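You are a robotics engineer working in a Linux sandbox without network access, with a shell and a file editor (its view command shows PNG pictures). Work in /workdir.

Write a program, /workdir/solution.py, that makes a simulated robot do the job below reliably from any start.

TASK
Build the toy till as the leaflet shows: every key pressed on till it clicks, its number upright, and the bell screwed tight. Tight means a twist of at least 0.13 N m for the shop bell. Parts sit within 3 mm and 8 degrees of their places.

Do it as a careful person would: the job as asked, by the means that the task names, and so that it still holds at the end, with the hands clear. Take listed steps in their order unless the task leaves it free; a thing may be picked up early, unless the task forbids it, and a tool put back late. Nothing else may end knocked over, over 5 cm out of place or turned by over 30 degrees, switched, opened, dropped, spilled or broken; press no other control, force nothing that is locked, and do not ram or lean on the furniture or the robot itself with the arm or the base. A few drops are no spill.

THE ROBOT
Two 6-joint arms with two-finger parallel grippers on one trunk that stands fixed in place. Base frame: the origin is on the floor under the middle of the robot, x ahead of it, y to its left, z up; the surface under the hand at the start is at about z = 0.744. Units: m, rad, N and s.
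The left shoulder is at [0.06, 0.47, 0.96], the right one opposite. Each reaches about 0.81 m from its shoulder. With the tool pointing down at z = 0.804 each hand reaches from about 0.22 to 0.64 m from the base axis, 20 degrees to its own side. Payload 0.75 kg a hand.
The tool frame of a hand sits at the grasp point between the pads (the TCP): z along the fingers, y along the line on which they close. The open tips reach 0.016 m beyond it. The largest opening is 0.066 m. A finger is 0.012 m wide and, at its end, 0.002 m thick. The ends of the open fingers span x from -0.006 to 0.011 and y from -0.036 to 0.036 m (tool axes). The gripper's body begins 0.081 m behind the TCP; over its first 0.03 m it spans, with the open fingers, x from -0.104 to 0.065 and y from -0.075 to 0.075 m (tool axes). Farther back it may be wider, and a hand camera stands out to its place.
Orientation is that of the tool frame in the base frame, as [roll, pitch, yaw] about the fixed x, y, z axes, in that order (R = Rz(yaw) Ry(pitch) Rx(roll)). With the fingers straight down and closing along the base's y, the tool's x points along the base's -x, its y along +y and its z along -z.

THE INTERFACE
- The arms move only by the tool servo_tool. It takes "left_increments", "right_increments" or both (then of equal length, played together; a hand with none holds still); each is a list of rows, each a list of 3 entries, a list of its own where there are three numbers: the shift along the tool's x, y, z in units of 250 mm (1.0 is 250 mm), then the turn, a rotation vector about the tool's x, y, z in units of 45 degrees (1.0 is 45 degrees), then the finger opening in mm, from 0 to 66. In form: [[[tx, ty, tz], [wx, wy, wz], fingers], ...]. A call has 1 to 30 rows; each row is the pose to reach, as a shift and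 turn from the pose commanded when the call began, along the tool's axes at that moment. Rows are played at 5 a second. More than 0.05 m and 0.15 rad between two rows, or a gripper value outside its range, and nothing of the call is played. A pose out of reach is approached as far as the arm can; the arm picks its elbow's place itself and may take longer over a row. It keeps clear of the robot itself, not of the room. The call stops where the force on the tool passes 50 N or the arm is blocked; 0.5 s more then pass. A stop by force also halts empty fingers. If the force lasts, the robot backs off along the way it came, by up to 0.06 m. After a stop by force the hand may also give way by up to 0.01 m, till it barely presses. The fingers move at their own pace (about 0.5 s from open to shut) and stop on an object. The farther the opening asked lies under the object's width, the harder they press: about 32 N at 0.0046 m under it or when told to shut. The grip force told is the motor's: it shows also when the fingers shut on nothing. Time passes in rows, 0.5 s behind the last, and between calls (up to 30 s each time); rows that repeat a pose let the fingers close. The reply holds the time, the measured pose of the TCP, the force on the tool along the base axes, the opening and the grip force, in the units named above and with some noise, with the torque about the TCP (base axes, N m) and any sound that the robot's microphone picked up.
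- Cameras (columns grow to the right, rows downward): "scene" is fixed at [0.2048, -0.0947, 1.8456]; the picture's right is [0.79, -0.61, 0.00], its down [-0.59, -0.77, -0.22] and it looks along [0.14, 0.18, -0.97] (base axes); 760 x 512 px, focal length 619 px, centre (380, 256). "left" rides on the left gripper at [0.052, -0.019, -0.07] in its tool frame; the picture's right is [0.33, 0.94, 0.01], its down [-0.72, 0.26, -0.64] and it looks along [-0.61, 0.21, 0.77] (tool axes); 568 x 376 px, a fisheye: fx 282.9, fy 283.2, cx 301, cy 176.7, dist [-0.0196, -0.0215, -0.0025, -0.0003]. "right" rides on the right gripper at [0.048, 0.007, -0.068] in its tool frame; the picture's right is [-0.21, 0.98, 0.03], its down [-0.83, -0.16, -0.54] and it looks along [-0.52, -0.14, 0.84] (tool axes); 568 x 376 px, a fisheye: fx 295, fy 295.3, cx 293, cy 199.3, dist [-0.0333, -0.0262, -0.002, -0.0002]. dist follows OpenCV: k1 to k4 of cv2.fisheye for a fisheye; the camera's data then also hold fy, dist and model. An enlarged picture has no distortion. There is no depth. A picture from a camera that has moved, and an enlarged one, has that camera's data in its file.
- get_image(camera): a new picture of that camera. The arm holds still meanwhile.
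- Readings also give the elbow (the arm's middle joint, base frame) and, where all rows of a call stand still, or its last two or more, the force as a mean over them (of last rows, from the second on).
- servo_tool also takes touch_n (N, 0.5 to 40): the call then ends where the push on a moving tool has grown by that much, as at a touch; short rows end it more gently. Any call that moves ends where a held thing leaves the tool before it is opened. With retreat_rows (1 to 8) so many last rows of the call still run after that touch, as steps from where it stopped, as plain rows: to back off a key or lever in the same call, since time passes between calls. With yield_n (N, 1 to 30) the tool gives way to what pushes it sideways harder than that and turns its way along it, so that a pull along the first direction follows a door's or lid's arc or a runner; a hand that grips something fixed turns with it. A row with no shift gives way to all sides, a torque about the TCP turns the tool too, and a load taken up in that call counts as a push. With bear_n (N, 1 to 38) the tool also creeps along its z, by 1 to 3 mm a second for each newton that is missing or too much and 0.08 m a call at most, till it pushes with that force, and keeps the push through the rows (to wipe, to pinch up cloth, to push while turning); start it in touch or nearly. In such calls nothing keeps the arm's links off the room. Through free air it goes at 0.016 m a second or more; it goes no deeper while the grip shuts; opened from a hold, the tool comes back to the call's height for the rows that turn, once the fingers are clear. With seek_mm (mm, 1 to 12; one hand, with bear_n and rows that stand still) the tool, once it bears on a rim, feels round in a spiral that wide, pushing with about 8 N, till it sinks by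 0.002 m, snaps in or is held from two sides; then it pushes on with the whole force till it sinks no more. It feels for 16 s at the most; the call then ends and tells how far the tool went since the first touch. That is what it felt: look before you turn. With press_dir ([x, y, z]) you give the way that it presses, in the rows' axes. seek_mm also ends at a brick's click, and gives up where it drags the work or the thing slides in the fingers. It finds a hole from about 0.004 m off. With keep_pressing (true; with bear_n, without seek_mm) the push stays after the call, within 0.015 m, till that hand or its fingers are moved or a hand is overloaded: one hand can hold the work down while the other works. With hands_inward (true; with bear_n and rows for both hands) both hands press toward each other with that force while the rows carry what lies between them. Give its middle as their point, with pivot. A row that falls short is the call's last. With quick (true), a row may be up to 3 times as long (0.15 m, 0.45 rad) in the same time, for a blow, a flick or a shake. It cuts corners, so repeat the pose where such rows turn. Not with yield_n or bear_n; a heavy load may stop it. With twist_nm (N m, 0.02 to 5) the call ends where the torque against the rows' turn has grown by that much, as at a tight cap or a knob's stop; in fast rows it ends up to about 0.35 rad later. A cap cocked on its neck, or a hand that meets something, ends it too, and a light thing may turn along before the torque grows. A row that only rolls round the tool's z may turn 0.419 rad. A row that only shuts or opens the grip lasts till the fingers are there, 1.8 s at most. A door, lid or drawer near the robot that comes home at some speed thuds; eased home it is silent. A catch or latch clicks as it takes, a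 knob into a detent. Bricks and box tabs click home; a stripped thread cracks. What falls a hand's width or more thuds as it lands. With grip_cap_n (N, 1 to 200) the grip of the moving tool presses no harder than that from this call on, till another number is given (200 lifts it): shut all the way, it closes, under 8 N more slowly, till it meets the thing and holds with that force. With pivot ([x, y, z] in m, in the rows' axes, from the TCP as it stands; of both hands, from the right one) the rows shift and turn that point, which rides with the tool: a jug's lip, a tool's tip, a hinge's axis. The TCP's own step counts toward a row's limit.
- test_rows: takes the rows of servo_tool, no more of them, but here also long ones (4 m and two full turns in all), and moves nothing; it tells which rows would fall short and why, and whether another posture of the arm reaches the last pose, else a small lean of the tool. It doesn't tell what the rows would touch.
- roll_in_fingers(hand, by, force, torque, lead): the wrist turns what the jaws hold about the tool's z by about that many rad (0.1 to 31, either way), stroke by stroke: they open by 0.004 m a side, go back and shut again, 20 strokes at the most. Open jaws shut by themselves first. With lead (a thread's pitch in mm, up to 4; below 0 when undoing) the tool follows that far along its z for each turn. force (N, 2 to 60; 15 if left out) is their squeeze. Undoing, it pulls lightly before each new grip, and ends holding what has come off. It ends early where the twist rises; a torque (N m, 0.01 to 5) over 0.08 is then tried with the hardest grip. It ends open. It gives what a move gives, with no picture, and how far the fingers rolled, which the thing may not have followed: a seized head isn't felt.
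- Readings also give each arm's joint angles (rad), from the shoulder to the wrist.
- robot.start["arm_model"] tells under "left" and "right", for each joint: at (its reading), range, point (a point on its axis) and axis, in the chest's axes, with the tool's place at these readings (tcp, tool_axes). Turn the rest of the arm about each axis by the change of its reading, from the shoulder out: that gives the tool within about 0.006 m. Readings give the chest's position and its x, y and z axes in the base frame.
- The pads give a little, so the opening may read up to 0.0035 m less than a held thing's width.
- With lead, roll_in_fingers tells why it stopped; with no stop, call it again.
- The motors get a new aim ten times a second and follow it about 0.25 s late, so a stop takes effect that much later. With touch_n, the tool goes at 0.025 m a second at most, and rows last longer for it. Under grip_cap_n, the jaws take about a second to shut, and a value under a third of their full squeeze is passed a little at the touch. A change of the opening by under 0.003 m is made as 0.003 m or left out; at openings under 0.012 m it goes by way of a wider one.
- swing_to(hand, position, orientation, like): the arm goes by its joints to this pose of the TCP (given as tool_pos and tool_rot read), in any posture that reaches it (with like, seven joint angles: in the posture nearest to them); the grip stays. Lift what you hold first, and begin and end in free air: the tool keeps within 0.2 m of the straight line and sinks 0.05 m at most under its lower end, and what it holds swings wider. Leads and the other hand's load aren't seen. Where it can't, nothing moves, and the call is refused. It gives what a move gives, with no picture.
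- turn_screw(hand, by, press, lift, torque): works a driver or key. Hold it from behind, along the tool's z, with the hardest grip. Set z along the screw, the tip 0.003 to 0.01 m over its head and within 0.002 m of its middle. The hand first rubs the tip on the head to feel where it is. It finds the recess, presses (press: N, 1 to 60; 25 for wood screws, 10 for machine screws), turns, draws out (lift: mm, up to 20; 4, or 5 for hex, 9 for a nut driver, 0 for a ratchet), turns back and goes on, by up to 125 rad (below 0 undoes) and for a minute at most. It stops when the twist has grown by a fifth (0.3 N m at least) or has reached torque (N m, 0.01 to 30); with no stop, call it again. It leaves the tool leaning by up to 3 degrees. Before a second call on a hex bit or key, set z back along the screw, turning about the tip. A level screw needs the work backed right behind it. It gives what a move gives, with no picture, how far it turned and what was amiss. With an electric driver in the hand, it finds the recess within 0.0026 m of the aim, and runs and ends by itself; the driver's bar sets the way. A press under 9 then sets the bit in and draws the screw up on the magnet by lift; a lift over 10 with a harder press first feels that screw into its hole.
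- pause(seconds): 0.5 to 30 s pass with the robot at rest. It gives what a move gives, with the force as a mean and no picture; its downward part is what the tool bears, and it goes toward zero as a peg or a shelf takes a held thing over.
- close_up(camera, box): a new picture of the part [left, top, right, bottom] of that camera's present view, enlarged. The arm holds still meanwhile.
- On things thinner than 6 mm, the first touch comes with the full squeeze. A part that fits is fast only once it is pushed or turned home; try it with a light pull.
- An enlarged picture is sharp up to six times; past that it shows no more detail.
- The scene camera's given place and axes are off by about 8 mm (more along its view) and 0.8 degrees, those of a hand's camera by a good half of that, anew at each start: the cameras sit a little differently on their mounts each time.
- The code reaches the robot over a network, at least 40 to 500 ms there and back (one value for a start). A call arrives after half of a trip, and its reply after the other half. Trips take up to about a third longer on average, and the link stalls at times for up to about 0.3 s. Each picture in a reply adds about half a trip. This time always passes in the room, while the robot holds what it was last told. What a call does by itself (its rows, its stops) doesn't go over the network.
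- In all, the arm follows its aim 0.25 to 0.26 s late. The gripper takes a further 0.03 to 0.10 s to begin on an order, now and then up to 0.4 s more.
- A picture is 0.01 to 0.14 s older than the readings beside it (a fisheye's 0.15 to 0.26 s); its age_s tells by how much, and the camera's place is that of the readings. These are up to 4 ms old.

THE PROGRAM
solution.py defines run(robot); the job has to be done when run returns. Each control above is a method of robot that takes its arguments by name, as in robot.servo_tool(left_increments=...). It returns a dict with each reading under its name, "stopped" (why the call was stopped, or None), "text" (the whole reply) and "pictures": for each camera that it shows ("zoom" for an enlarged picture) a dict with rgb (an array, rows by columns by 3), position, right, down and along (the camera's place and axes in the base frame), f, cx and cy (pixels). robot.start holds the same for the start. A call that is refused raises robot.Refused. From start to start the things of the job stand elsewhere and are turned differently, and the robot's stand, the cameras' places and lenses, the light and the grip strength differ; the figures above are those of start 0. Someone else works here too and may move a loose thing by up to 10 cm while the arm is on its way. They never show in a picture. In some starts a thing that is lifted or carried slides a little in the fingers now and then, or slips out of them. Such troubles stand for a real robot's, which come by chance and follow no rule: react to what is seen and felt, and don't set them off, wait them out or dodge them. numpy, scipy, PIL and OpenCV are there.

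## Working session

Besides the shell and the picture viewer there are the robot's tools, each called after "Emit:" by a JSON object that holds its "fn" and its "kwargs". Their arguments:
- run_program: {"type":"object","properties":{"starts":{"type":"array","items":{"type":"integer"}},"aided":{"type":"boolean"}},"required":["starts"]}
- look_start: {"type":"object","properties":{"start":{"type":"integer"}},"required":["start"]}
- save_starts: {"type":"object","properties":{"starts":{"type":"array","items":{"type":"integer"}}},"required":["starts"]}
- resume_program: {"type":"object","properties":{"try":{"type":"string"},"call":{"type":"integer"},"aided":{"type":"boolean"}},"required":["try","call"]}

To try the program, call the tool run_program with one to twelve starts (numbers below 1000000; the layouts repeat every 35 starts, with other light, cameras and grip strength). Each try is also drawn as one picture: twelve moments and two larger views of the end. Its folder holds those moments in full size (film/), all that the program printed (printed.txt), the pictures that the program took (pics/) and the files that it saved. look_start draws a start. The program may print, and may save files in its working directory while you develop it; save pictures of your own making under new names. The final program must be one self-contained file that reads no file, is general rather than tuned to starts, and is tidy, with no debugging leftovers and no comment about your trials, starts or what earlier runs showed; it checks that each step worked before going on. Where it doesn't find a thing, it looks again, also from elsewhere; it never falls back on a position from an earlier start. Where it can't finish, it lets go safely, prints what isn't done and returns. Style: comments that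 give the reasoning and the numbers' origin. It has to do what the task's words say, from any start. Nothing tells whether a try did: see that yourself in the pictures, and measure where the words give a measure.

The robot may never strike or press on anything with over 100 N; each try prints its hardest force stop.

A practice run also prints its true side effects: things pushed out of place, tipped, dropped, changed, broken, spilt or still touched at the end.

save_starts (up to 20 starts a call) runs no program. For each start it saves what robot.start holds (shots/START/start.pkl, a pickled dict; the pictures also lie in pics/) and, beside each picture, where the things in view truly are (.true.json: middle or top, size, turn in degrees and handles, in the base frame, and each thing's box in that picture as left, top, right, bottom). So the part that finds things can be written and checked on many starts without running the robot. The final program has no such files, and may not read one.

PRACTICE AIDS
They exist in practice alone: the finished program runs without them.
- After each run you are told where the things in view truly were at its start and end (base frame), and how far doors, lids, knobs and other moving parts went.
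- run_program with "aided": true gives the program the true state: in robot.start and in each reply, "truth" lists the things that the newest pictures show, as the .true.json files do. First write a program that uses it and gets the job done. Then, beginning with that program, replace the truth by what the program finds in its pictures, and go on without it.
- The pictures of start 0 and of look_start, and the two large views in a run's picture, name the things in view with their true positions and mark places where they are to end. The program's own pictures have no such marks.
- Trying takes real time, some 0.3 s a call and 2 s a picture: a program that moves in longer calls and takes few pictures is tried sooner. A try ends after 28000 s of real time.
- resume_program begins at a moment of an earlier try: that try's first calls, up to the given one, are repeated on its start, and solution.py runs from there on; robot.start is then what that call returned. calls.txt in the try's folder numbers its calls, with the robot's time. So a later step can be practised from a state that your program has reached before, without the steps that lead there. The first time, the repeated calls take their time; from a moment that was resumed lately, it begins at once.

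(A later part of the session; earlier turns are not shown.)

```bash
cd /workdir; ls; ls src dev runs; wc -l src/*
```

```text
dev
pics
runs
shots
solution.py
src
start0
dev:
ba.py
base0.py
build.sh
cal.py
common.py
devtail.py
fit_fing.py
fit_parts.py
fit_till.py
kin0.py
ld.py
mont.py

runs:
002_start18
004_start0
005_start0
005_start12
006_start2
007_start5
008_start23

src:
a_head.py
b_models.py
c_vision.py
d_kin.py
e_arm.py
f_find.py
g_cell.py
   86 src/a_head.py
   77 src/b_models.py
  168 src/c_vision.py
  104 src/d_kin.py
  146 src/e_arm.py
   33 src/f_find.py
   91 src/g_cell.py
  705 total
```

```bash
cd /workdir; cat src/a_head.py src/b_models.py src/c_vision.py
```

```text
"""Builds the toy till as its leaflet shows."""
import itertools

import cv2
import numpy as np
from scipy.spatial import ConvexHull
from scipy.spatial.transform import Rotation

cv2.setNumThreads(1)
MM, DEG = 1e-3, np.pi / 180
HANDS = ("left", "right")


class Trouble(Exception):
    """A step did not work; the text says what was seen."""


# ---------------------------------------------------------------- geometry

def pose(p=(0, 0, 0), R=np.eye(3)):
    T = np.eye(4)
    T[:3, :3], T[:3, 3] = R, p
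    return T


def inv(T):
    return pose(-T[:3, :3].T @ T[:3, 3], T[:3, :3].T)


def apply(T, points):
    return np.asarray(points) @ T[:3, :3].T + T[:3, 3]


def turn(vector):
    return cv2.Rodrigues(np.asarray(vector, float))[0]


def turn_of(R):
    return Rotation.from_matrix(R[:3, :3]).as_rotvec()


def Rx(a):
    return turn([a, 0, 0])


def Ry(a):
    return turn([0, a, 0])


def Rz(a):
    return turn([0, 0, a])


def yaw_of(T):
    return np.arctan2(T[1, 0] - T[0, 1], T[0, 0] + T[1, 1])


def wrap(angle, period=2 * np.pi):
    return (angle + period / 2) % period - period / 2


def norm(v):
    return np.linalg.norm(v, axis=-1)


def unit(v):
    return np.asarray(v) / norm(v)[..., None]


def shifted(T, by):
    return pose(T[:3, 3] + by, T[:3, :3])


def raised(T, dz):
    return shifted(T, [0, 0, dz])


def nudge(T, step):
    """T moved by a shift and a turn (six numbers) in its own axes."""
    return T @ pose(step[:3], turn(step[3:]))


def step_to(A, B):
    """The six numbers that nudge A onto B."""
    D = inv(A) @ B
    return np.r_[D[:3, 3], turn_of(D)]


# ---------------------------------------------------------------- the kit's shapes

# What tells a colour from its surroundings: weights on the step in log red, green and blue
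# across its outline, and a weight on the step's size for colours that may be lighter or darker.
LOOKS = {
    "red": (2, -2, 0, 0), "cream": (-2, 2, 0, 0), "dark": (-2.5, 0, 0, 0),
    "blue": (-2, 0, 2, 0), "yellow": (0, 2, -2, 0), "green": (-2.5, 2.5, 0, 0),
    "brown": (4, -2, -2, 0), "white": (0, 0, 5, 0), "grey": (0, 0, 0, 4), "wood": (4, 0, -4, 0),
}


class Solid:
    """A convex piece of a shape, from points in mm. Without a look it only hides or is in the way."""

    def __init__(self, look, *rings, edges=True):
        self.look, self.edges, self.points = look, edges, np.vstack(rings) * MM
        self.planes = np.unique(ConvexHull(self.points).equations.round(7), axis=0)
        self.middle = (self.points.min(0) + self.points.max(0)) / 2
        self.radius = norm(self.points - self.middle).max()


def ring(width, depth, z, radius=0.0, x=0.0, y=0.0):
    """A level rectangle with rounded corners."""
    arc = np.linspace(0, np.pi / 2, 4 if radius else 1)
    corners = [(x + sx * (width / 2 - radius + radius * np.cos(a)), y + sy * (depth / 2 - radius + radius * np.sin(a)), z)
               for sx in (1, -1) for sy in (1, -1) for a in arc]
    return np.array(corners)


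def circle(radius, at, axis=2, middle=(0, 0, 0), count=32):
    a = np.arange(count) * 2 * np.pi / count
    return np.roll(np.c_[radius * np.cos(a), radius * np.sin(a), np.full(count, at)], axis + 1, 1) + middle


def block(look, width, depth, low, high, radius=0.0, x=0.0, y=0.0, edges=True):
    return Solid(look, ring(width, depth, low, radius, x, y), ring(width, depth, high, radius, x, y), edges=edges)


# Sizes are in mm at the kit's middle size; all parts grow or shrink by one factor, found at the start.
# They are the parts' own, measured from camera pictures. The till's frame: x to the right,
# y to the back, z up from the middle of its underside.
DECK, STEM_TOP, SLOT_TOP = 50.0, 58.1, 61.45
KEY_ROWS = ("789", "456", "1230")                    # the leaflet's view from above, back row first
STEMS = {name: ((-84, -48, -12, 26)[column], 13.9 - 36 * row)
         for row, names in enumerate(KEY_ROWS) for column, name in enumerate(names)}
STEMS["total"] = (26, -4.1)
SLOTS = {"brown": (-64.1, 26), "silver": (-34.1, 30), "gold": (-4.1, 34)}     # y, and the coin's diameter


def till_solids():
    solids = [Solid("red", ring(217, 161, 0, 1), ring(220, 164, 2.8, 2), ring(220, 164, 48.1, 2), ring(216.6, 160.6, 49.8, 1)),
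              block("cream", 146.5, 110.6, 49.8, DECK, 5.3, -29, -22)]
    solids += [block("dark", 8.75, 35.65 if name == "total" else 8.75, DECK, STEM_TOP, 0, x, y)
               for name, (x, y) in STEMS.items()]
    solids += [block("dark", size + 0.7, 5.63, SLOT_TOP, SLOT_TOP + 0.02, 0, 80, y) for y, size in SLOTS.values()]
    solids += [block("red", 44, 84, 49.8, SLOT_TOP, 3, 80, -34, False), block("red", 26, 26, 49.8, 62, 3, -50, 60, False),
               block("red", 4, 30, 49.8, 78, 0, 58, 56, False), block("red", 4, 30, 49.8, 78, 0, 98, 56, False),
               block(None, 10, 10, 49.8, 72, 3, 10, 60)]
    return solids


def finger(side):
    """One finger at zero opening, in the tool's frame: the tapered end, whose outline is fitted, and its root."""
    flip = np.array([1, side, 1])
    tip = np.array([(x, y, 16.3) for x in (-1.7, 8.3) for y in (0, 1.7)]) * flip
    waist = np.array([(-13.8, 3.3, -18), (17, 3.3, -18), (-13, 17, -18), (15, 17.1, -18)]) * flip
    return [Solid("dark", tip, waist),
            Solid("dark", waist, ring(58, 21, -42, 0, 0, 15) * flip, ring(58, 20, -58, 0, 0, 16) * flip,
                  ring(40, 19, -77, 0, 0, 16.5) * flip, edges=False)]


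FINGERS = {side: finger(side) for side in (1, -1)}
FINGERTIP = np.array([3.3, 0, 16.3]) * MM            # midway between the ends of the fingers
GRIPPER = [block(None, 44, 152, -101, -77), block(None, 64, 64, -220, -85, 0, -6),          # rail, motors
           Solid(None, ring(16, 46, -94, 0, -96), ring(80, 46, -118, 0, -76), ring(50, 46, -140, 0, -62))]


# ---------------------------------------------------------------- fitting shapes to pictures

class Picture:
    """An enlarged (so undistorted) picture, with the best estimate of its camera's pose."""

    def __init__(self, data, camera_pose, fingers=()):
        self.rgb, self.pose, self.fingers = data["rgb"], camera_pose, list(fingers)
        self.f, self.centre = data["f"], np.array([data["cx"], data["cy"]]) - 0.5
        self.size = np.array(self.rgb.shape[1::-1])
        # In logarithms, light and colour cast drop out of the step across an edge.
        self.log = np.log(cv2.GaussianBlur(self.rgb.astype(np.float32), (0, 0), 0.7) + 12)

    def pixels(self, points):
        """Pixels of points given in the camera's frame."""
        return points[..., :2] / np.maximum(points[..., 2:], MM) * self.f + self.centre

    def rays(self, pixels):
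        flat = (pixels - self.centre) / self.f
        return np.concatenate([flat, np.ones_like(flat[..., :1])], -1)

    def inside(self, pixels, margin=0):
        return np.all((pixels >= margin) & (pixels <= self.size - 1 - margin), -1)


def sample(image, pixels):
    flat = pixels.reshape(pixels.shape[0], -1, 2).astype(np.float32)
    out = cv2.remap(image, flat, None, cv2.INTER_LINEAR, borderMode=cv2.BORDER_REPLICATE)
    return out.reshape(pixels.shape[:-1] + image.shape[2:])


def first_hits(rays, bodies):
    """Depth and number of the first solid on each camera ray; bodies are (solids, pose, scale)."""
    depth, which, count = np.full(len(rays), np.inf), np.full(len(rays), -1), 0
    for solids, T, scale in bodies:
        origin, ways = inv(T)[:3, 3] / scale, rays @ T[:3, :3] / scale
        along = unit(ways)
        for solid in solids:
            to = solid.middle - origin
            near = np.flatnonzero(to @ to - (along @ to) ** 2 < solid.radius ** 2)
            if len(near):
                rate = ways[near] @ solid.planes[:, :3].T + 1e-15
                t = -(solid.planes[:, :3] @ origin + solid.planes[:, 3]) / rate
                enter, leave = np.where(rate < 0, t, 0).max(1), np.where(rate > 0, t, np.inf).min(1)
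                hit = (enter < leave) & (enter < depth[near])
                depth[near[hit]], which[near[hit]] = enter[hit], count
            count += 1
    return depth, which


def outline(pic, body, others, spacing):
    """Points on the visible outlines of a body's solids: model points, picture normals, owners."""
    solids, T, scale = body
    points, normals, owners = [np.zeros((0, 3))], [np.zeros((0, 2))], [np.zeros(0, int)]
    for k, solid in enumerate(solids):
        corners = apply(T, solid.points * scale)
        if solid.look is None or corners[:, 2].min() < 5 * MM:
            continue
        px = pic.pixels(corners)
        a = cv2.convexHull(px.astype(np.float32), returnPoints=False)[:, 0]
        b = np.roll(a, -1)
        length = norm(px[b] - px[a]) + 1e-9
        ends = np.cumsum(length)
        at = np.arange(spacing / 2, min(ends[-1], 4000 * spacing), spacing)
        side = np.searchsorted(ends, at)
        a, b, share = a[side], b[side], 1 - (ends[side] - at) / length[side]
        share = share * corners[a, 2] / (share * corners[a, 2] + (1 - share) * corners[b, 2])
        points.append(solid.points[a] + share[:, None] * (solid.points[b] - solid.points[a]))
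        normals.append((px[b] - px[a])[:, ::-1] * [1, -1] / length[side, None])
        owners.append(np.full(len(at), k))
    points, normals, owners = np.vstack(points) * scale, np.vstack(normals), np.concatenate(owners)
    keep = pic.inside(pic.pixels(apply(T, points)), 4)
    points, normals, owners = points[keep], normals[keep], owners[keep]
    seen = apply(T, points)
    px, n = pic.pixels(seen), len(points)
    bodies = [body] + list(others)
    depth, which = first_hits(pic.rays(np.vstack([px - 1.5 * normals, px + 3 * normals])), bodies)
    looks = np.array([s.look or "" for b in bodies for s in b[0]] + ["behind"])
    # An edge counts where its own colour lies inside, and outside another one that is no nearer.
    keep = (looks[which[:n]] == looks[owners]) & (looks[which[n:]] != looks[owners])
    keep &= depth[n:] > seen[:, 2] * (1 - 12 / pic.f) - MM
    keep &= np.array([s.edges for s in solids])[owners]
    return points[keep], normals[keep], owners[keep]


def edge_strength(step, weights):
    """How well colour steps (inside less outside) suit each point's look; 1 is a clear edge."""
    shape = (len(weights),) + (1,) * (step.ndim - 2)
    signed = np.sum(step * weights[:, :3].reshape(*shape, 3), -1)
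    return signed + weights[:, 3].reshape(shape) * norm(step)


def best_shift(pic, px, normals, weights, reach):
    """The shift of the whole outline, up to reach pixels, that puts it on the clearest edges."""
    some = slice(None, None, max(1, len(px) // 160))
    px, normals, weights = px[some], normals[some], weights[some]
    grain = max(reach / 14, 1.5)
    log = cv2.GaussianBlur(pic.log, (0, 0), grain / 2)
    line = np.arange(-round(reach / grain), round(reach / grain) + 1) * grain
    shifts = np.stack(np.meshgrid(line, line), -1).reshape(-1, 2)
    at, side = px[:, None] + shifts, grain * normals[:, None]
    strength = edge_strength(sample(log, at - side) - sample(log, at + side), weights)
    score = np.mean(np.clip(strength, -0.5, 1.5) * pic.inside(at), 0)
    return shifts[np.argmax(score * (1 - 0.15 * (norm(shifts) / reach) ** 2))], grain


def edge_peaks(pic, px, normals, weights, reach):
    """Offsets and strengths of the edges met along each normal, within reach pixels."""
    line = np.arange(-reach - 3, reach + 4)
    at = px[:, None] + line[:, None] * normals[:, None]
    along = normals[:, None, ::-1] * [-1, 1]
    profile = sum(sample(pic.log, at + k * along) for k in (-1.5, 0, 1.5)) / 3
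    step = (profile[:, :-4] + profile[:, 1:-3] - profile[:, 3:-1] - profile[:, 4:]) / 2
    strength = edge_strength(step, weights)
    a, b, c = strength[:, :-2], strength[:, 1:-1], strength[:, 2:]
    peak = (b >= a) & (b > c) & (b > 0.35) & pic.inside(at[:, 3:-3], 2)
    offsets = line[3:-3] + np.clip(0.5 * (a - c) / np.minimum(a - 2 * b + c, -1e-9), -0.5, 0.5)
    return offsets, np.where(peak, np.minimum(b, 1.5), 0)


class Fit:
    """A shape's pose in the camera's frame, the share of its outline found, and how sure the pose is."""

    def __init__(self, T, share=0.0, information=np.zeros((6, 6)), found=None):
        self.T, self.share, self.information, self.found = T, share, information, found


def fit_shape(pic, solids, guess, scale, spread, reach, others=(), slack=0.25 * MM):
    """Moves the guessed pose till the shape's outlines lie on the picture's edges.

    spread: the guess's standard deviations (shift and turn in the shape's axes);
    reach: how far off the guess may be, across the view; others: bodies that may hide it.
    """
    T, prior = guess, np.diag(1 / np.square(spread))
    points, normals, owners = outline(pic, (solids, T, scale), others, 7)
    if len(points) < 12:
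        return Fit(guess)
    looks = np.array([LOOKS.get(s.look, (0, 0, 0, 0)) for s in solids])
    seen = apply(T, points)
    per_m = pic.f / np.median(seen[:, 2])
    fine = max(slack * per_m, 0.7)
    shift, grain = best_shift(pic, pic.pixels(seen), normals, looks[owners], reach * per_m)
    T = shifted(T, np.r_[shift / per_m, 0])
    wide = max(2.5 * grain, 4 * fine)
    for widths in ([wide, wide, wide * 0.7], np.geomspace(wide * 0.6, 1.5 * fine, 4), [1.5 * fine, fine, fine]):
        points, normals, owners = outline(pic, (solids, T, scale), others, 6)
        if len(points) < 12:
            return Fit(guess)
        start = pic.pixels(apply(T, points))
        offsets, strengths = edge_peaks(pic, start, normals, looks[owners], int(2.5 * widths[0]) + 1)
        rows = np.arange(len(points))
        for width in widths:
            seen = apply(T, points)
            misses = offsets - np.sum((pic.pixels(seen) - start) * normals, 1)[:, None]
            merit = strengths * np.exp(-0.5 * (misses / (1.5 * width)) ** 2)
            best = merit.argmax(1)
            miss, weight = misses[rows, best], np.minimum(merit[rows, best], 1)
            slope = np.c_[normals, -np.sum(normals * seen[:, :2], 1) / seen[:, 2]] * pic.f / seen[:, 2:]
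            slope = slope @ T[:3, :3]
            J = np.c_[slope, np.cross(points, slope)]
            # Neighbouring points err alike, so about four of them count as one reading.
            Jw = J * (weight / (4 * width * fine))[:, None]
            information = Jw.T @ J
            T = nudge(T, np.linalg.solve(information + prior, Jw.T @ miss + prior @ step_to(T, guess)))
    good = (strengths[rows, best] > 0) & (np.abs(miss) < 2 * fine)
    found = points, normals, owners, start + offsets[rows, best, None] * normals, good
    return Fit(T, good.mean(), information, found)
```

```bash
cd /workdir; cat src/d_kin.py src/e_arm.py
```

```text
# ---------------------------------------------------------------- kinematics and calibration

MOVING = [0, 1, 3, 4, 5, 6]          # the third of the seven joint readings is a fixed dummy
AXIS = [2, 1, 1, 2, 1, 2]            # each joint's axis in its own link's frame
# Well inside the joints' ranges, and clear of the straight wrist, where the posture may flip.
LOW = np.array([-2.0, -1.2, 0.25, -1.9, 0.30, -2.9])
HIGH = np.array([2.0, 1.19, 2.75, 1.9, 2.10, 2.9])


class Chain:
    """One arm's kinematics, from the robot's own model, with the errors found by calibration."""

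    def __init__(self, start, hand):
        model = start["arm_model"][hand]
        shoulder, elbow, wrist = (np.array(model["point"][i]) for i in (1, 3, 5))
        self.shoulder = shoulder + start["chest position"]
        self.sign = np.where(np.array(AXIS) == 2, np.sign(model["axis"][0][2]), 1)
        self.upper, self.fore, self.hand = norm(elbow - shoulder), norm(wrist - elbow), norm(model["tcp"] - wrist)
        self.crank = np.arctan2(np.cross(model["axis"][1], [0, 0, 1]) @ (elbow - shoulder), (elbow - shoulder)[2]) - model["at"][1]
        self.lens = {k: v for k, v in start["pictures"][hand].items() if k != "rgb"}
        self.frame_size = start["pictures"][hand]["rgb"].shape[1::-1]
        self.told_mount = self.mount = inv(told_pose(start, hand)) @ told_camera(self.lens)
        self.offsets = np.zeros(6)

    def links(self, q):
        steps = [self.shoulder, (0, 0, 0), self.upper * np.array([np.sin(self.crank), 0, np.cos(self.crank)]),
                 (0, 0, self.fore), (0, 0, 0), (0, 0, self.hand)]
        joints = [pose(p, turn(np.eye(3)[axis] * a)) for p, axis, a in zip(steps, AXIS, q)]
        return list(itertools.accumulate(joints, np.matmul))

    def fk(self, q):
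        return self.links(q)[-1]

    def jacobian(self, q, point=None):
        links = self.links(q)
        axes = np.array([T[:3, axis] for T, axis in zip(links, AXIS)])
        places = np.array([T[:3, 3] for T in links])
        return np.vstack([np.cross(axes, (places[-1] if point is None else point) - places).T, axes.T])

    def ik_many(self, poses, spare=0.0):
        """Elbow-up joint angles for an array of tool poses, and which of them are within reach."""
        w = poses[:, :3, 3] - self.hand * poses[:, :3, 2] - self.shoulder
        a, b, d = self.upper, self.fore, norm(w)
        q0 = np.arctan2(w[:, 1], w[:, 0])
        q1 = (np.arctan2(norm(w[:, :2]), w[:, 2]) - self.crank
              - np.arccos(np.clip((a * a + d * d - b * b) / (2 * a * d), -1, 1)))
        q2 = np.pi + self.crank - np.arccos(np.clip((a * a + b * b - d * d) / (2 * a * b), -1, 1))
        M = Rotation.from_euler("ZY", np.c_[q0, q1 + q2]).as_matrix().transpose(0, 2, 1) @ poses[:, :3, :3]
        q = np.c_[q0, q1, q2, np.arctan2(M[:, 1, 2], M[:, 0, 2]), np.arccos(np.clip(M[:, 2, 2], -1, 1)),
                  np.arctan2(M[:, 2, 1], -M[:, 2, 0])]
        return q, (d < a + b - 6 * MM - spare) & np.all((q > LOW + 5 * spare) & (q < HIGH - 5 * spare), 1)

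    def ik(self, T, spare=0.0):
        q, ok = self.ik_many(T[None], spare)
        return q[0] if ok[0] else None


def told_pose(reply, hand):
    return pose(reply[hand + "_tool_pos"], Rotation.from_euler("xyz", reply[hand + "_tool_rot"]).as_matrix())


def told_camera(data):
    return pose(data["position"], Rotation.from_matrix(np.c_[data["right"], data["down"], data["along"]]).as_matrix())


def calibrate(chains, sightings, finger_views, till):
    """Finds the joint offsets, the cameras' mounts, the kit's scale and the till's pose.

    sightings: (hand, joint readings, Fit of the till at scale 1); finger_views: hand -> Fits of the tool.
    """
    def whitener(fit, shift, angle):
        covariance = np.linalg.inv(fit.information + np.eye(6)) + np.diag([shift ** 2] * 3 + [angle ** 2] * 3)
        return np.linalg.inv(np.linalg.cholesky(covariance))

    # Play in the gears adds about 0.6 mm and 2.5 mrad that no constant offset explains.
    seen = [(hand, q, fit.T, whitener(fit, 0.6 * MM, 0.0025)) for hand, q, fit in sightings]
    fingers = [(hand, fit.T, whitener(fit, 0.2 * MM, 0.004)) for hand in HANDS for fit in finger_views[hand]]
    spread = np.r_[np.tile([0.05] * 6 + [0.006] * 3 + [0.007] * 3, 2), 0.1, 0.1, 0.015, 0.3, 0.06]

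    def unpack(x):
        arms = {hand: (x[12 * k:12 * k + 6], nudge(chains[hand].told_mount, x[12 * k + 6:12 * k + 12]))
                for k, hand in enumerate(HANDS)}
        return arms, nudge(till, np.r_[x[24:27], 0, 0, x[27]]), 1 + x[28]

    def misses(x):
        arms, T, scale = unpack(x)
        out = [x / spread]
        for hand, q, view, white in seen:
            camera = chains[hand].fk(q + arms[hand][0]) @ arms[hand][1]
            out.append(white @ step_to(T, camera @ pose(view[:3, 3] * scale, view[:3, :3])))
        out += [white @ step_to(np.eye(4), arms[hand][1] @ view) for hand, view, white in fingers]
        return np.concatenate(out)

    x = np.zeros(len(spread))
    for _ in range(4):
        r = misses(x)
        J = np.array([(misses(x + d) - r) / 1e-6 for d in np.eye(len(x)) * 1e-6]).T
        x -= np.linalg.lstsq(J, r)[0]
    arms, T, scale = unpack(x)
    for hand in HANDS:
        chains[hand].offsets, chains[hand].mount = arms[hand]
    return T, scale, np.sqrt(np.mean(misses(x) ** 2))


# ---------------------------------------------------------------- moving an arm

OPEN = 66 * MM
DOWN = np.diag([-1.0, 1, -1])        # fingers down, camera on the robot's side


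class Arm:
    """Drives one arm in joint space. q is where the motors are; adding the offsets gives the true angles."""

    def __init__(self, robot, hand):
        self.robot, self.hand, self.chain = robot, hand, Chain(robot.start, hand)
        self.read(robot.start)
        self.aim, self.aim_known, self.opening = self.q.copy(), False, OPEN
        # A joint rests short of its aim by sag * lever + friction * direction (rad); both are learnt on the way.
        self.habit = np.array([[0, 5], [42, 12], [38, 6.5], [0, 2.7], [0, 2.2], [0, 3.5]]) * 1e-3
        self.doubt = np.array([np.diag([s, f]) for s, f in zip([0, 12, 12, 10, 10, 0], [2, 4, 3, 1.5, 1.5, 2])]) ** 2 * 1e-6

    def read(self, reply):
        self.reply = reply
        self.q = self.chain.ik_many(told_pose(reply, self.hand)[None])[0][0]
        self.gap = reply[self.hand + "_finger_gap"]
        return reply

    @property
    def angles(self):
        return self.q + self.chain.offsets

    @property
    def tool(self):
        return self.chain.fk(self.angles)

    def levers(self, q):
        """How fast the arm's weight, taken to sit in the wrist, rises with each joint (m per rad)."""
        return self.chain.jacobian(q, apply(self.chain.fk(q), [0, 0, -0.13]))[2]

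    def lead(self, q, direction):
        return self.habit[:, 0] * self.levers(q) + self.habit[:, 1] * direction

    def learn(self, direction):
        features = np.c_[self.levers(self.q), direction]
        for j in np.flatnonzero(np.abs(direction) > 0.99):
            gain = self.doubt[j] @ features[j]
            gain /= features[j] @ gain + 0.003 ** 2
            self.habit[j] += gain * np.clip(self.aim[j] - self.q[j] - self.habit[j] @ features[j], -0.01, 0.01)
            self.doubt[j] += np.diag([0.001, 0.0003]) ** 2 - np.outer(gain, features[j] @ self.doubt[j])

    def rows(self, aims):
        back = inv(self.chain.fk(self.aim))
        steps = [back @ self.chain.fk(aim) for aim in aims]
        return [[list(D[:3, 3] / 0.25), list(turn_of(D) / (45 * DEG)), float(self.opening / MM)] for D in steps]

    def play(self, aims, **options):
        """Sends joint aims as rows, in calls that turn less than half a turn. Tells why it stopped, if it did."""
        aims = list(aims)
        while aims:
            turned = np.cumsum(np.abs(np.diff([self.aim] + aims[:30], axis=0)).sum(1))
            count = max(1, np.searchsorted(turned, 3.0))
            part, aims = aims[:count], aims[count:]
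            reply = self.read(self.robot.servo_tool(**{self.hand + "_increments": self.rows(part)}, **options))
            self.aim = np.array(part[-1])
            if reply["stopped"]:
                self.lose_aim()
                return reply["stopped"]
        return None

    def lose_aim(self):
        """After a stop the robot has changed its aim by itself; the next swing sets it anew."""
        self.aim, self.aim_known = self.q + self.lead(self.q, 0), False

    def swing(self, angles):
        q = angles - self.chain.offsets
        aim = q + self.lead(q, np.clip((q - self.q) / 0.005, -1, 1))
        T = self.chain.fk(aim)
        reply = self.read(self.robot.swing_to(
            hand=self.hand, position=list(T[:3, 3]), like=list(np.insert(aim * self.chain.sign, 2, 0)),
            orientation=list(Rotation.from_matrix(T[:3, :3]).as_euler("xyz"))))
        self.aim, self.aim_known = aim, True
        if reply["stopped"]:
            self.lose_aim()

    def follow(self, waypoints, speed=0.3, learn=True, **options):
        """Goes through true joint angles at up to speed m/s, easing in and out, leading sag and friction."""
        qs = np.array([self.q] + [w - self.chain.offsets for w in waypoints])
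        tools = [self.chain.fk(q) for q in qs]
        steps = np.array([step_to(A, B) for A, B in zip(tools, tools[1:])])
        turns = np.maximum(norm(steps[:, 3:]), np.abs(np.diff(qs, axis=0)).max(1))
        way = np.r_[0, np.cumsum(np.maximum(norm(steps[:, :3]), 0.18 * turns) + 1e-9)]
        count = int(np.ceil(way[-1] / (0.2 * speed))) + 2
        pace = np.minimum(1, np.minimum(np.arange(1, count + 1) / 2, (np.arange(count, 0, -1) - 0.5) / 3))
        aims, last, direction = [], self.q, np.zeros(6)
        for s in way[-1] * np.cumsum(pace) / pace.sum():
            q = np.array([np.interp(s, way, column) for column in qs.T])
            direction, last = np.clip(direction + (q - last) / 0.002, -1, 1), q
            aims.append(q + self.lead(q, direction))
        stopped = self.play(aims + aims[-1:], quick=speed > 0.1, **options)
        if learn and not stopped and self.aim_known:
            self.learn(direction * (np.abs(qs[-1] - qs[0]) > 0.015))
        return stopped

    def line(self, T, speed=0.1, **options):
        """Takes the tool straight to the true pose T."""
        step = step_to(self.tool, T)
        shares = np.linspace(0, 1, 2 + int(norm(step[:3]) / 0.01))[1:]
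        angles, ok = self.chain.ik_many(np.array([nudge(self.tool, step * s) for s in shares]), -4 * MM)
        if not ok.all():
            raise Trouble(f"the {self.hand} hand can't reach that far")
        return self.follow(angles, speed, **options)

    def trim(self, T):
        """One small move of those joints that are off the true pose T; the others are left at rest."""
        miss = self.chain.ik_many(T[None])[0][0] - self.angles
        effect = np.abs(miss) * np.maximum(norm(self.chain.jacobian(self.q)[:2].T), 0.05)
        direction = np.sign(miss) * (effect > 0.2 * MM)
        lead = self.lead(self.q, direction)
        # A joint that stands although it is pulled harder than its usual friction needs more still.
        lead = np.where((self.aim - self.q - lead) * direction > 0, self.aim - self.q, lead)
        aim = self.q + miss * np.abs(direction) + lead
        return self.play([self.aim + (aim - self.aim) * s for s in (0.65, 1, 1)])

    def grip(self, opening, rows=1, **options):
        self.opening = float(np.clip(opening, 0, OPEN))
        return self.play([self.aim] * rows, **options)

    def fingers(self):
        """The fingers as bodies in the camera's frame."""
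        return [(FINGERS[side], inv(self.chain.mount) @ pose([0, side * self.gap / 2, 0]), 1) for side in (1, -1)]

    def look(self, points):
        """An enlarged picture that holds these points of the room, as far as the camera sees them."""
        lens, size = self.chain.lens, np.array(self.chain.frame_size)
        seen = apply(inv(self.tool @ self.chain.mount), points)
        angle = np.minimum(np.arctan2(norm(seen[:, :2]), seen[:, 2]), 52 * DEG)
        bent = angle * (1 + angle[:, None] ** [2, 4, 6, 8] @ lens["dist"])
        px = unit(seen[:, :2] + 1e-9) * bent[:, None] * lens["f"] + [lens["cx"], lens["cy"]]
        low, high = np.clip(px.min(0), 0, size - 60), np.clip(px.max(0), 60, size)
        box = [int(v) for v in (*low, *np.maximum(high, low + 60))]
        data = self.robot.close_up(camera=self.hand, box=box)["pictures"]["zoom"]
        self.q = self.chain.ik_many((told_camera(data) @ inv(self.chain.told_mount))[None])[0][0]
        return Picture(data, self.tool @ self.chain.mount, self.fingers())

    def look_at(self, point, radius):
        camera = self.tool @ self.chain.mount
        across = np.linalg.svd([point - camera[:3, 3]])[2][1:]
        return self.look(point + circle(radius, 0, count=12)[:, :2] @ across)
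```

```bash
cd /workdir; cat src/f_find.py src/g_cell.py dev/devtail.py dev/build.sh dev/common.py dev/ld.py dev/mont.py
```

```text
# ---------------------------------------------------------------- finding things

TILL = till_solids()


def on_level(pic, pixels, z):
    """Where the pixels' rays meet the level z."""
    rays = pic.rays(np.asarray(pixels, float)) @ pic.pose[:3, :3].T
    return pic.pose[:3, 3] + rays * (z - pic.pose[2, 3]) / np.minimum(rays[..., 2:], -0.05)


def blobs(mask, least):
    """Outlines of the mask's patches of at least so many pixels, largest first."""
    found = cv2.findContours(mask.astype(np.uint8), cv2.RETR_EXTERNAL, cv2.CHAIN_APPROX_SIMPLE)[0]
    return sorted((c[:, 0] for c in found if cv2.contourArea(c) >= least), key=cv2.contourArea, reverse=True)


def find_till(pic, table, scale, solids=TILL):
    """Looks for the till anywhere in a picture: tries each large red patch, turned each of four ways."""
    best = Fit(None)
    for patch in blobs(pic.log[..., 0] - pic.log[..., 1] > 0.65, 1500)[:2]:
        middle, sides, angle = cv2.minAreaRect(on_level(pic, patch, table + 0.04)[:, :2].astype(np.float32))
        if not 0.1 < min(sides) < 0.3:
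            continue
        for quarter in range(4):
            T = inv(pic.pose) @ pose([*middle, table], Rz((angle + 90 * quarter) * DEG))
            for reach, slack in ((0.04, 3 * MM), (0.015, MM), (0.004, 0.4 * MM)):
                fit = fit_shape(pic, solids, T, scale, [0.03] * 3 + [0.07, 0.07, 0.2], reach, pic.fingers, slack)
                T = fit.T
            best = max(best, fit, key=lambda f: f.share)
    return best


# ---------------------------------------------------------------- the work cell

REST = np.array([0, -0.35, 1.95, 0, 1.35, 0])        # folded up over its own side, clear of the other arm


def lookout(arm, target, distance, lean, spin, side=0.0):
    """The tool's pose that shows a point just beside the fingertips, from so far away.

    lean tips the fingers away from the shoulder, side tips them sideways, spin turns the wrist.
    """
    away = target - arm.chain.shoulder
    R = Rz(np.arctan2(away[1], away[0])) @ Ry(-lean) @ Rx(side) @ Rz(spin) @ DOWN
    camera = arm.chain.mount[:3, 3]
    return pose(target - R @ (camera + distance * unit([-0.25, -2 * camera[1], 1])), R)


class Cell:
    """What is known of the table, the till and the parts, and the means to look at them."""

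    def __init__(self, robot):
        self.robot = robot
        self.arms = {hand: Arm(robot, hand) for hand in HANDS}
        self.table, self.scale, self.till = 0.744, 1.0, None     # the task's rough height, until measured

    def first_sight(self, arm):
        """The till's fit from a high lookout over the middle of the table, or from beside that."""
        side = np.sign(arm.chain.shoulder[1])
        for x, y in ((0.5, 0), (0.5, -0.15 * side), (0.5, 0.15 * side), (0.6, 0), (0.35, 0)):
            for lean in np.arange(15, 60, 5) * DEG:
                angles = arm.chain.ik(lookout(arm, np.array([x, y, self.table]), 0.46, lean, 0), 0.01)
                if angles is not None:
                    arm.swing(angles)
                    pic = arm.look_at(np.array([x, y, self.table]), 0.36)
                    fit = find_till(pic, self.table, 1)
                    if fit.share > 0.7:
                        return pic.pose @ fit.T
                    break
        raise Trouble("the till is not to be seen")

    def measure_up(self):
        """Each hand looks at its fingers and, from varied postures, at the till; that calibrates both arms."""
        sightings, finger_views = [], {hand: [] for hand in HANDS}
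        for arm in self.arms.values():
            arm.swing(REST)
        for hand, arm in self.arms.items():
            till = self.first_sight(arm)
            for distance, lean, spin, side in ((0.38, 25, -120, 10), (0.25, 0, -70, -20), (0.36, 50, -25, 20), (0.25, 0, 0, 0),
                                               (0.40, 20, 35, -25), (0.25, 10, 80, 20), (0.30, 40, 130, -10)):
                middle = apply(till, [0, 0, DECK * MM])
                views = [lookout(arm, middle, distance, (lean + more) * DEG, spin * DEG, side * DEG) for more in range(0, 45, 5)]
                angles, ok = arm.chain.ik_many(np.array(views), 0.02)
                ok &= np.array([apply(T, FINGERTIP)[2] for T in views]) > self.table + 0.125
                if not ok.any():
                    continue
                arm.follow([angles[ok][0]])
                pic = arm.look(apply(till, TILL[0].points * 1.25))
                fit = Fit(inv(pic.pose) @ till)
                for reach, slack in ((0.05, 2 * MM), (0.012, MM), (0.003, 0.25 * MM)):
                    fit = fit_shape(pic, TILL, fit.T, 1, [0.03] * 3 + [0.1] * 3, reach, pic.fingers, slack)
                if fit.share < 0.75:
                    fit = find_till(pic, till[2, 3], 1)
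                if fit.share > 0.75:
                    sightings.append((hand, arm.q, fit))
                    till = pic.pose @ fit.T
                if len(finger_views[hand]) < 2:
                    finger_views[hand] += self.see_fingers(arm)
            if sum(s[0] == hand for s in sightings) < 4 or not finger_views[hand]:
                raise Trouble(f"the {hand} camera could not be calibrated")
            arm.follow([REST])
        chains = {hand: arm.chain for hand, arm in self.arms.items()}
        self.till, self.scale, misfit = calibrate(chains, sightings, finger_views, pose([*till[:2, 3], self.table], Rz(yaw_of(till))))
        self.table = self.till[2, 3]
        note("calibrated", len(sightings), self.scale, misfit, self.till, [c.offsets * 1e3 for c in chains.values()])
        if misfit > 2.5:
            raise Trouble("the views of the till don't agree")

    @staticmethod
    def see_fingers(arm):
        pic = arm.look_at(apply(arm.tool, FINGERTIP / 2), 0.058)
        solids = [Solid(s.look, s.points / MM + [0, side * arm.gap / 2 / MM, 0], edges=s.edges)
                  for side in (1, -1) for s in FINGERS[side]]
        fit = Fit(inv(arm.chain.mount))
        for reach, slack in ((0.015, 1.5 * MM), (0.003, 0.5 * MM), (0.001, 0.15 * MM)):
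            guess = pose(fit.T[:3, 3], arm.chain.told_mount[:3, :3].T)
            fit = fit_shape(pic, solids, guess, 1, [0.01] * 3 + [0.007] * 3, reach, slack=slack)
        if fit.share < 0.75:
            return []
        arm.chain.mount = inv(fit.T)
        return [fit]

# ======== development harness (never part of the final program)
import pickle as _pk, time as _tm, os as _os, traceback as _tb
_ST={'n':0,'t':0,'fits':0}
def _fmt(v):
    if isinstance(v,np.ndarray) and v.shape==(4,4): return '<%.1f %.1f %.1f y%.1f t%.1f>'%(*(v[:3,3]*1e3),yaw_of(v)/DEG if v[2,2]>-0.5 else np.arctan2(v[1,0],v[0,0])/DEG,np.arccos(np.clip(v[2,2],-1,1))/DEG)
    if isinstance(v,(np.ndarray,list,tuple)): return '['+' '.join(_fmt(x) for x in v)+']'
    if isinstance(v,(float,np.floating)): return '%.3g'%v if abs(v)>=0.1 else '%.3f'%v
    return str(v)
def note(*a):
    with open('notes.txt','a') as f: print('#%d %.0fs'%(_ST['n'],_ST['t']),*[_fmt(v) for v in a],file=f)
class _Rec:
    def __init__(s,r): s._r=r; s.start=r.start; s.Refused=r.Refused
    def __getattr__(s,name):
        def call(**k):
            r=getattr(s._r,name)(**k); _ST['n']+=1; _ST['t']=r.get('t',_ST['t'])
            with open('calls.pkl','ab') as f: _pk.dump((_ST['n'],name,k,{a:b for a,b in r.items() if a!='pictures'}),f)
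            extra=[l for l in r['text'].split('\n') if not l.startswith(('t:','left_','right_','chest','left joints','right joints'))]
            if name not in('close_up','get_image','test_rows') and (extra or r['stopped']): note('  REPLY',name,extra)
            return r
        return call
_look=Arm.look
def _look2(self,points):
    pic=_look(self,points); pic.n=_ST['n']
    d={k:v for k,v in pic.__dict__.items() if k in('pose','f','centre','n')}
    d.update(hand=self.hand,q=self.q,gap=self.gap,mount=self.chain.mount,file=max((f for f in _os.listdir('pics') if f.endswith('zoom.png')),key=lambda f:int(f.split('_')[0])) if _os.path.isdir('pics') and any(f.endswith('zoom.png') for f in _os.listdir('pics')) else None)
    if d['file'] is None: d['png']=cv2.imencode('.png',pic.rgb)[1]
    with open('looks.pkl','ab') as f: _pk.dump(d,f)
    return pic
Arm.look=_look2
_fit=fit_shape
def fit_shape(pic,solids,*a,**k):
    fit=_fit(pic,solids,*a,**k)
    if fit.found is not None and hasattr(pic,'n'):
        with open('fits.pkl','ab') as f: _pk.dump((pic.n,len(solids),fit.share,fit.T,pic.pixels(apply(fit.T,fit.found[0])).astype(np.float16),fit.found[4]),f)
    return fit
def _dump(v):
    if isinstance(v,(Arm,Chain)) or type(v).__name__ in('Cell','Builder','Part'): return ('OBJ',{k:_dump(x) for k,x in v.__dict__.items() if k not in('robot','kind','reply')})
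    if isinstance(v,dict): return {k:_dump(x) for k,x in v.items()}
    return v
def _load(o,d):
    for k,v in d[1].items():
        if isinstance(v,tuple) and len(v)==2 and isinstance(v[0],str) and v[0]=='OBJ': _load(getattr(o,k),v)
        elif isinstance(v,dict) and v and all(isinstance(x,tuple) and isinstance(x[0],str) and x[0]=='OBJ' for x in v.values()):
            for a,x in v.items(): _load(getattr(o,k)[a],x)
        else: setattr(o,k,v)
def checkpoint(cell,tag):
    _os.makedirs('cp',exist_ok=True); _pk.dump((_ST['start'],_dump(cell)),open('cp/%d.pkl'%_ST['n'],'wb')); note('CHECKPOINT',tag)
def restore(cls,robot,path):
    st,d=_pk.load(open(path,'rb')); now=robot.start; robot.start=_ST['start']=st
    for p in st['pictures'].values(): p['rgb']=np.zeros(p['shape'],np.uint8)
    c=cls(robot); _load(c,d); _ST['n']=int(path.split('/')[-1][:-4])
    for p in st['pictures'].values(): del p['rgb']
    if 'left_tool_pos' in now:
        for a in c.arms.values(): a.read(now)
    return c
_run=run
def run(robot):
    t0=_tm.time(); c0=_tm.process_time()
    _ST['start']={**robot.start,'pictures':{c:{**{k:v for k,v in p.items() if k!='rgb'},'shape':p['rgb'].shape} for c,p in robot.start['pictures'].items()}}
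    try: _run(_Rec(robot))
    except Exception: note(_tb.format_exc()); print(_tb.format_exc()[-600:])
    print('real %.0f s, cpu %.0f s'%(_tm.time()-t0,_tm.process_time()-c0))
#!/bin/bash
# usage: dev/build.sh [experiment.py]  -> solution.py with the dev harness
cd /workdir; cat src/[a-z]_*.py $1 dev/devtail.py > solution.py; python3 -c "import solution"
import sys,time,glob; sys.path.insert(0,'/workdir/dev')
from ld import *
for f in sorted(glob.glob('/workdir/src/[a-y]_*.py'))+['/workdir/dev/ba.py']: exec(compile(open(f).read(),f,'exec'))
np.set_printoptions(precision=1,suppress=True,linewidth=200)
def fing(ch,gap): return [(FINGERS[s],inv(ch.mount)@pose([0,s*gap/2,0]),1) for s in(1,-1)]
def calpic(p,CH):
    h=p['cam']; c=CH[h]; q=c.ik_many(toolT(p['last'],h)[None])[0][0]
    pic=Picture(p,c.fk(q+c.offsets)@c.mount); pic.others=fing(c,p['last'][h+'_finger_gap']); return pic
import sys; sys.path.insert(0,'/workdir/dev')
import pickle, numpy as np, cv2
from mont import mont
def pics(run):
    d=pickle.load(open(f'/workdir/runs/{run}/log.pkl','rb')); out=[]
    for l in d['log']:
        for c,p in l['r'].get('pictures',{}).items():
            p=dict(p); p['tag']=l.get('tag'); p['cam']=l['args'].get('camera'); p['last']=l['last']; out.append(p)
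    return d,out
import sys
from PIL import Image
def mont(ims,cols,out='/tmp/a.png',scale=1):
    ims=[Image.open(m) if isinstance(m,str) else Image.fromarray(m) for m in ims]
    if scale!=1: ims=[m.resize((int(m.width*scale),int(m.height*scale)),Image.LANCZOS) for m in ims]
    w=max(m.width for m in ims);h=max(m.height for m in ims)
    W=Image.new('RGB',(w*min(cols,len(ims)),h*((len(ims)+cols-1)//cols)))
    for i,m in enumerate(ims): W.paste(m,((i%cols)*w,(i//cols)*h))
    W.save(out)
if __name__=='__main__': mont(sys.argv[3:],int(sys.argv[1]),scale=float(sys.argv[2]))
```

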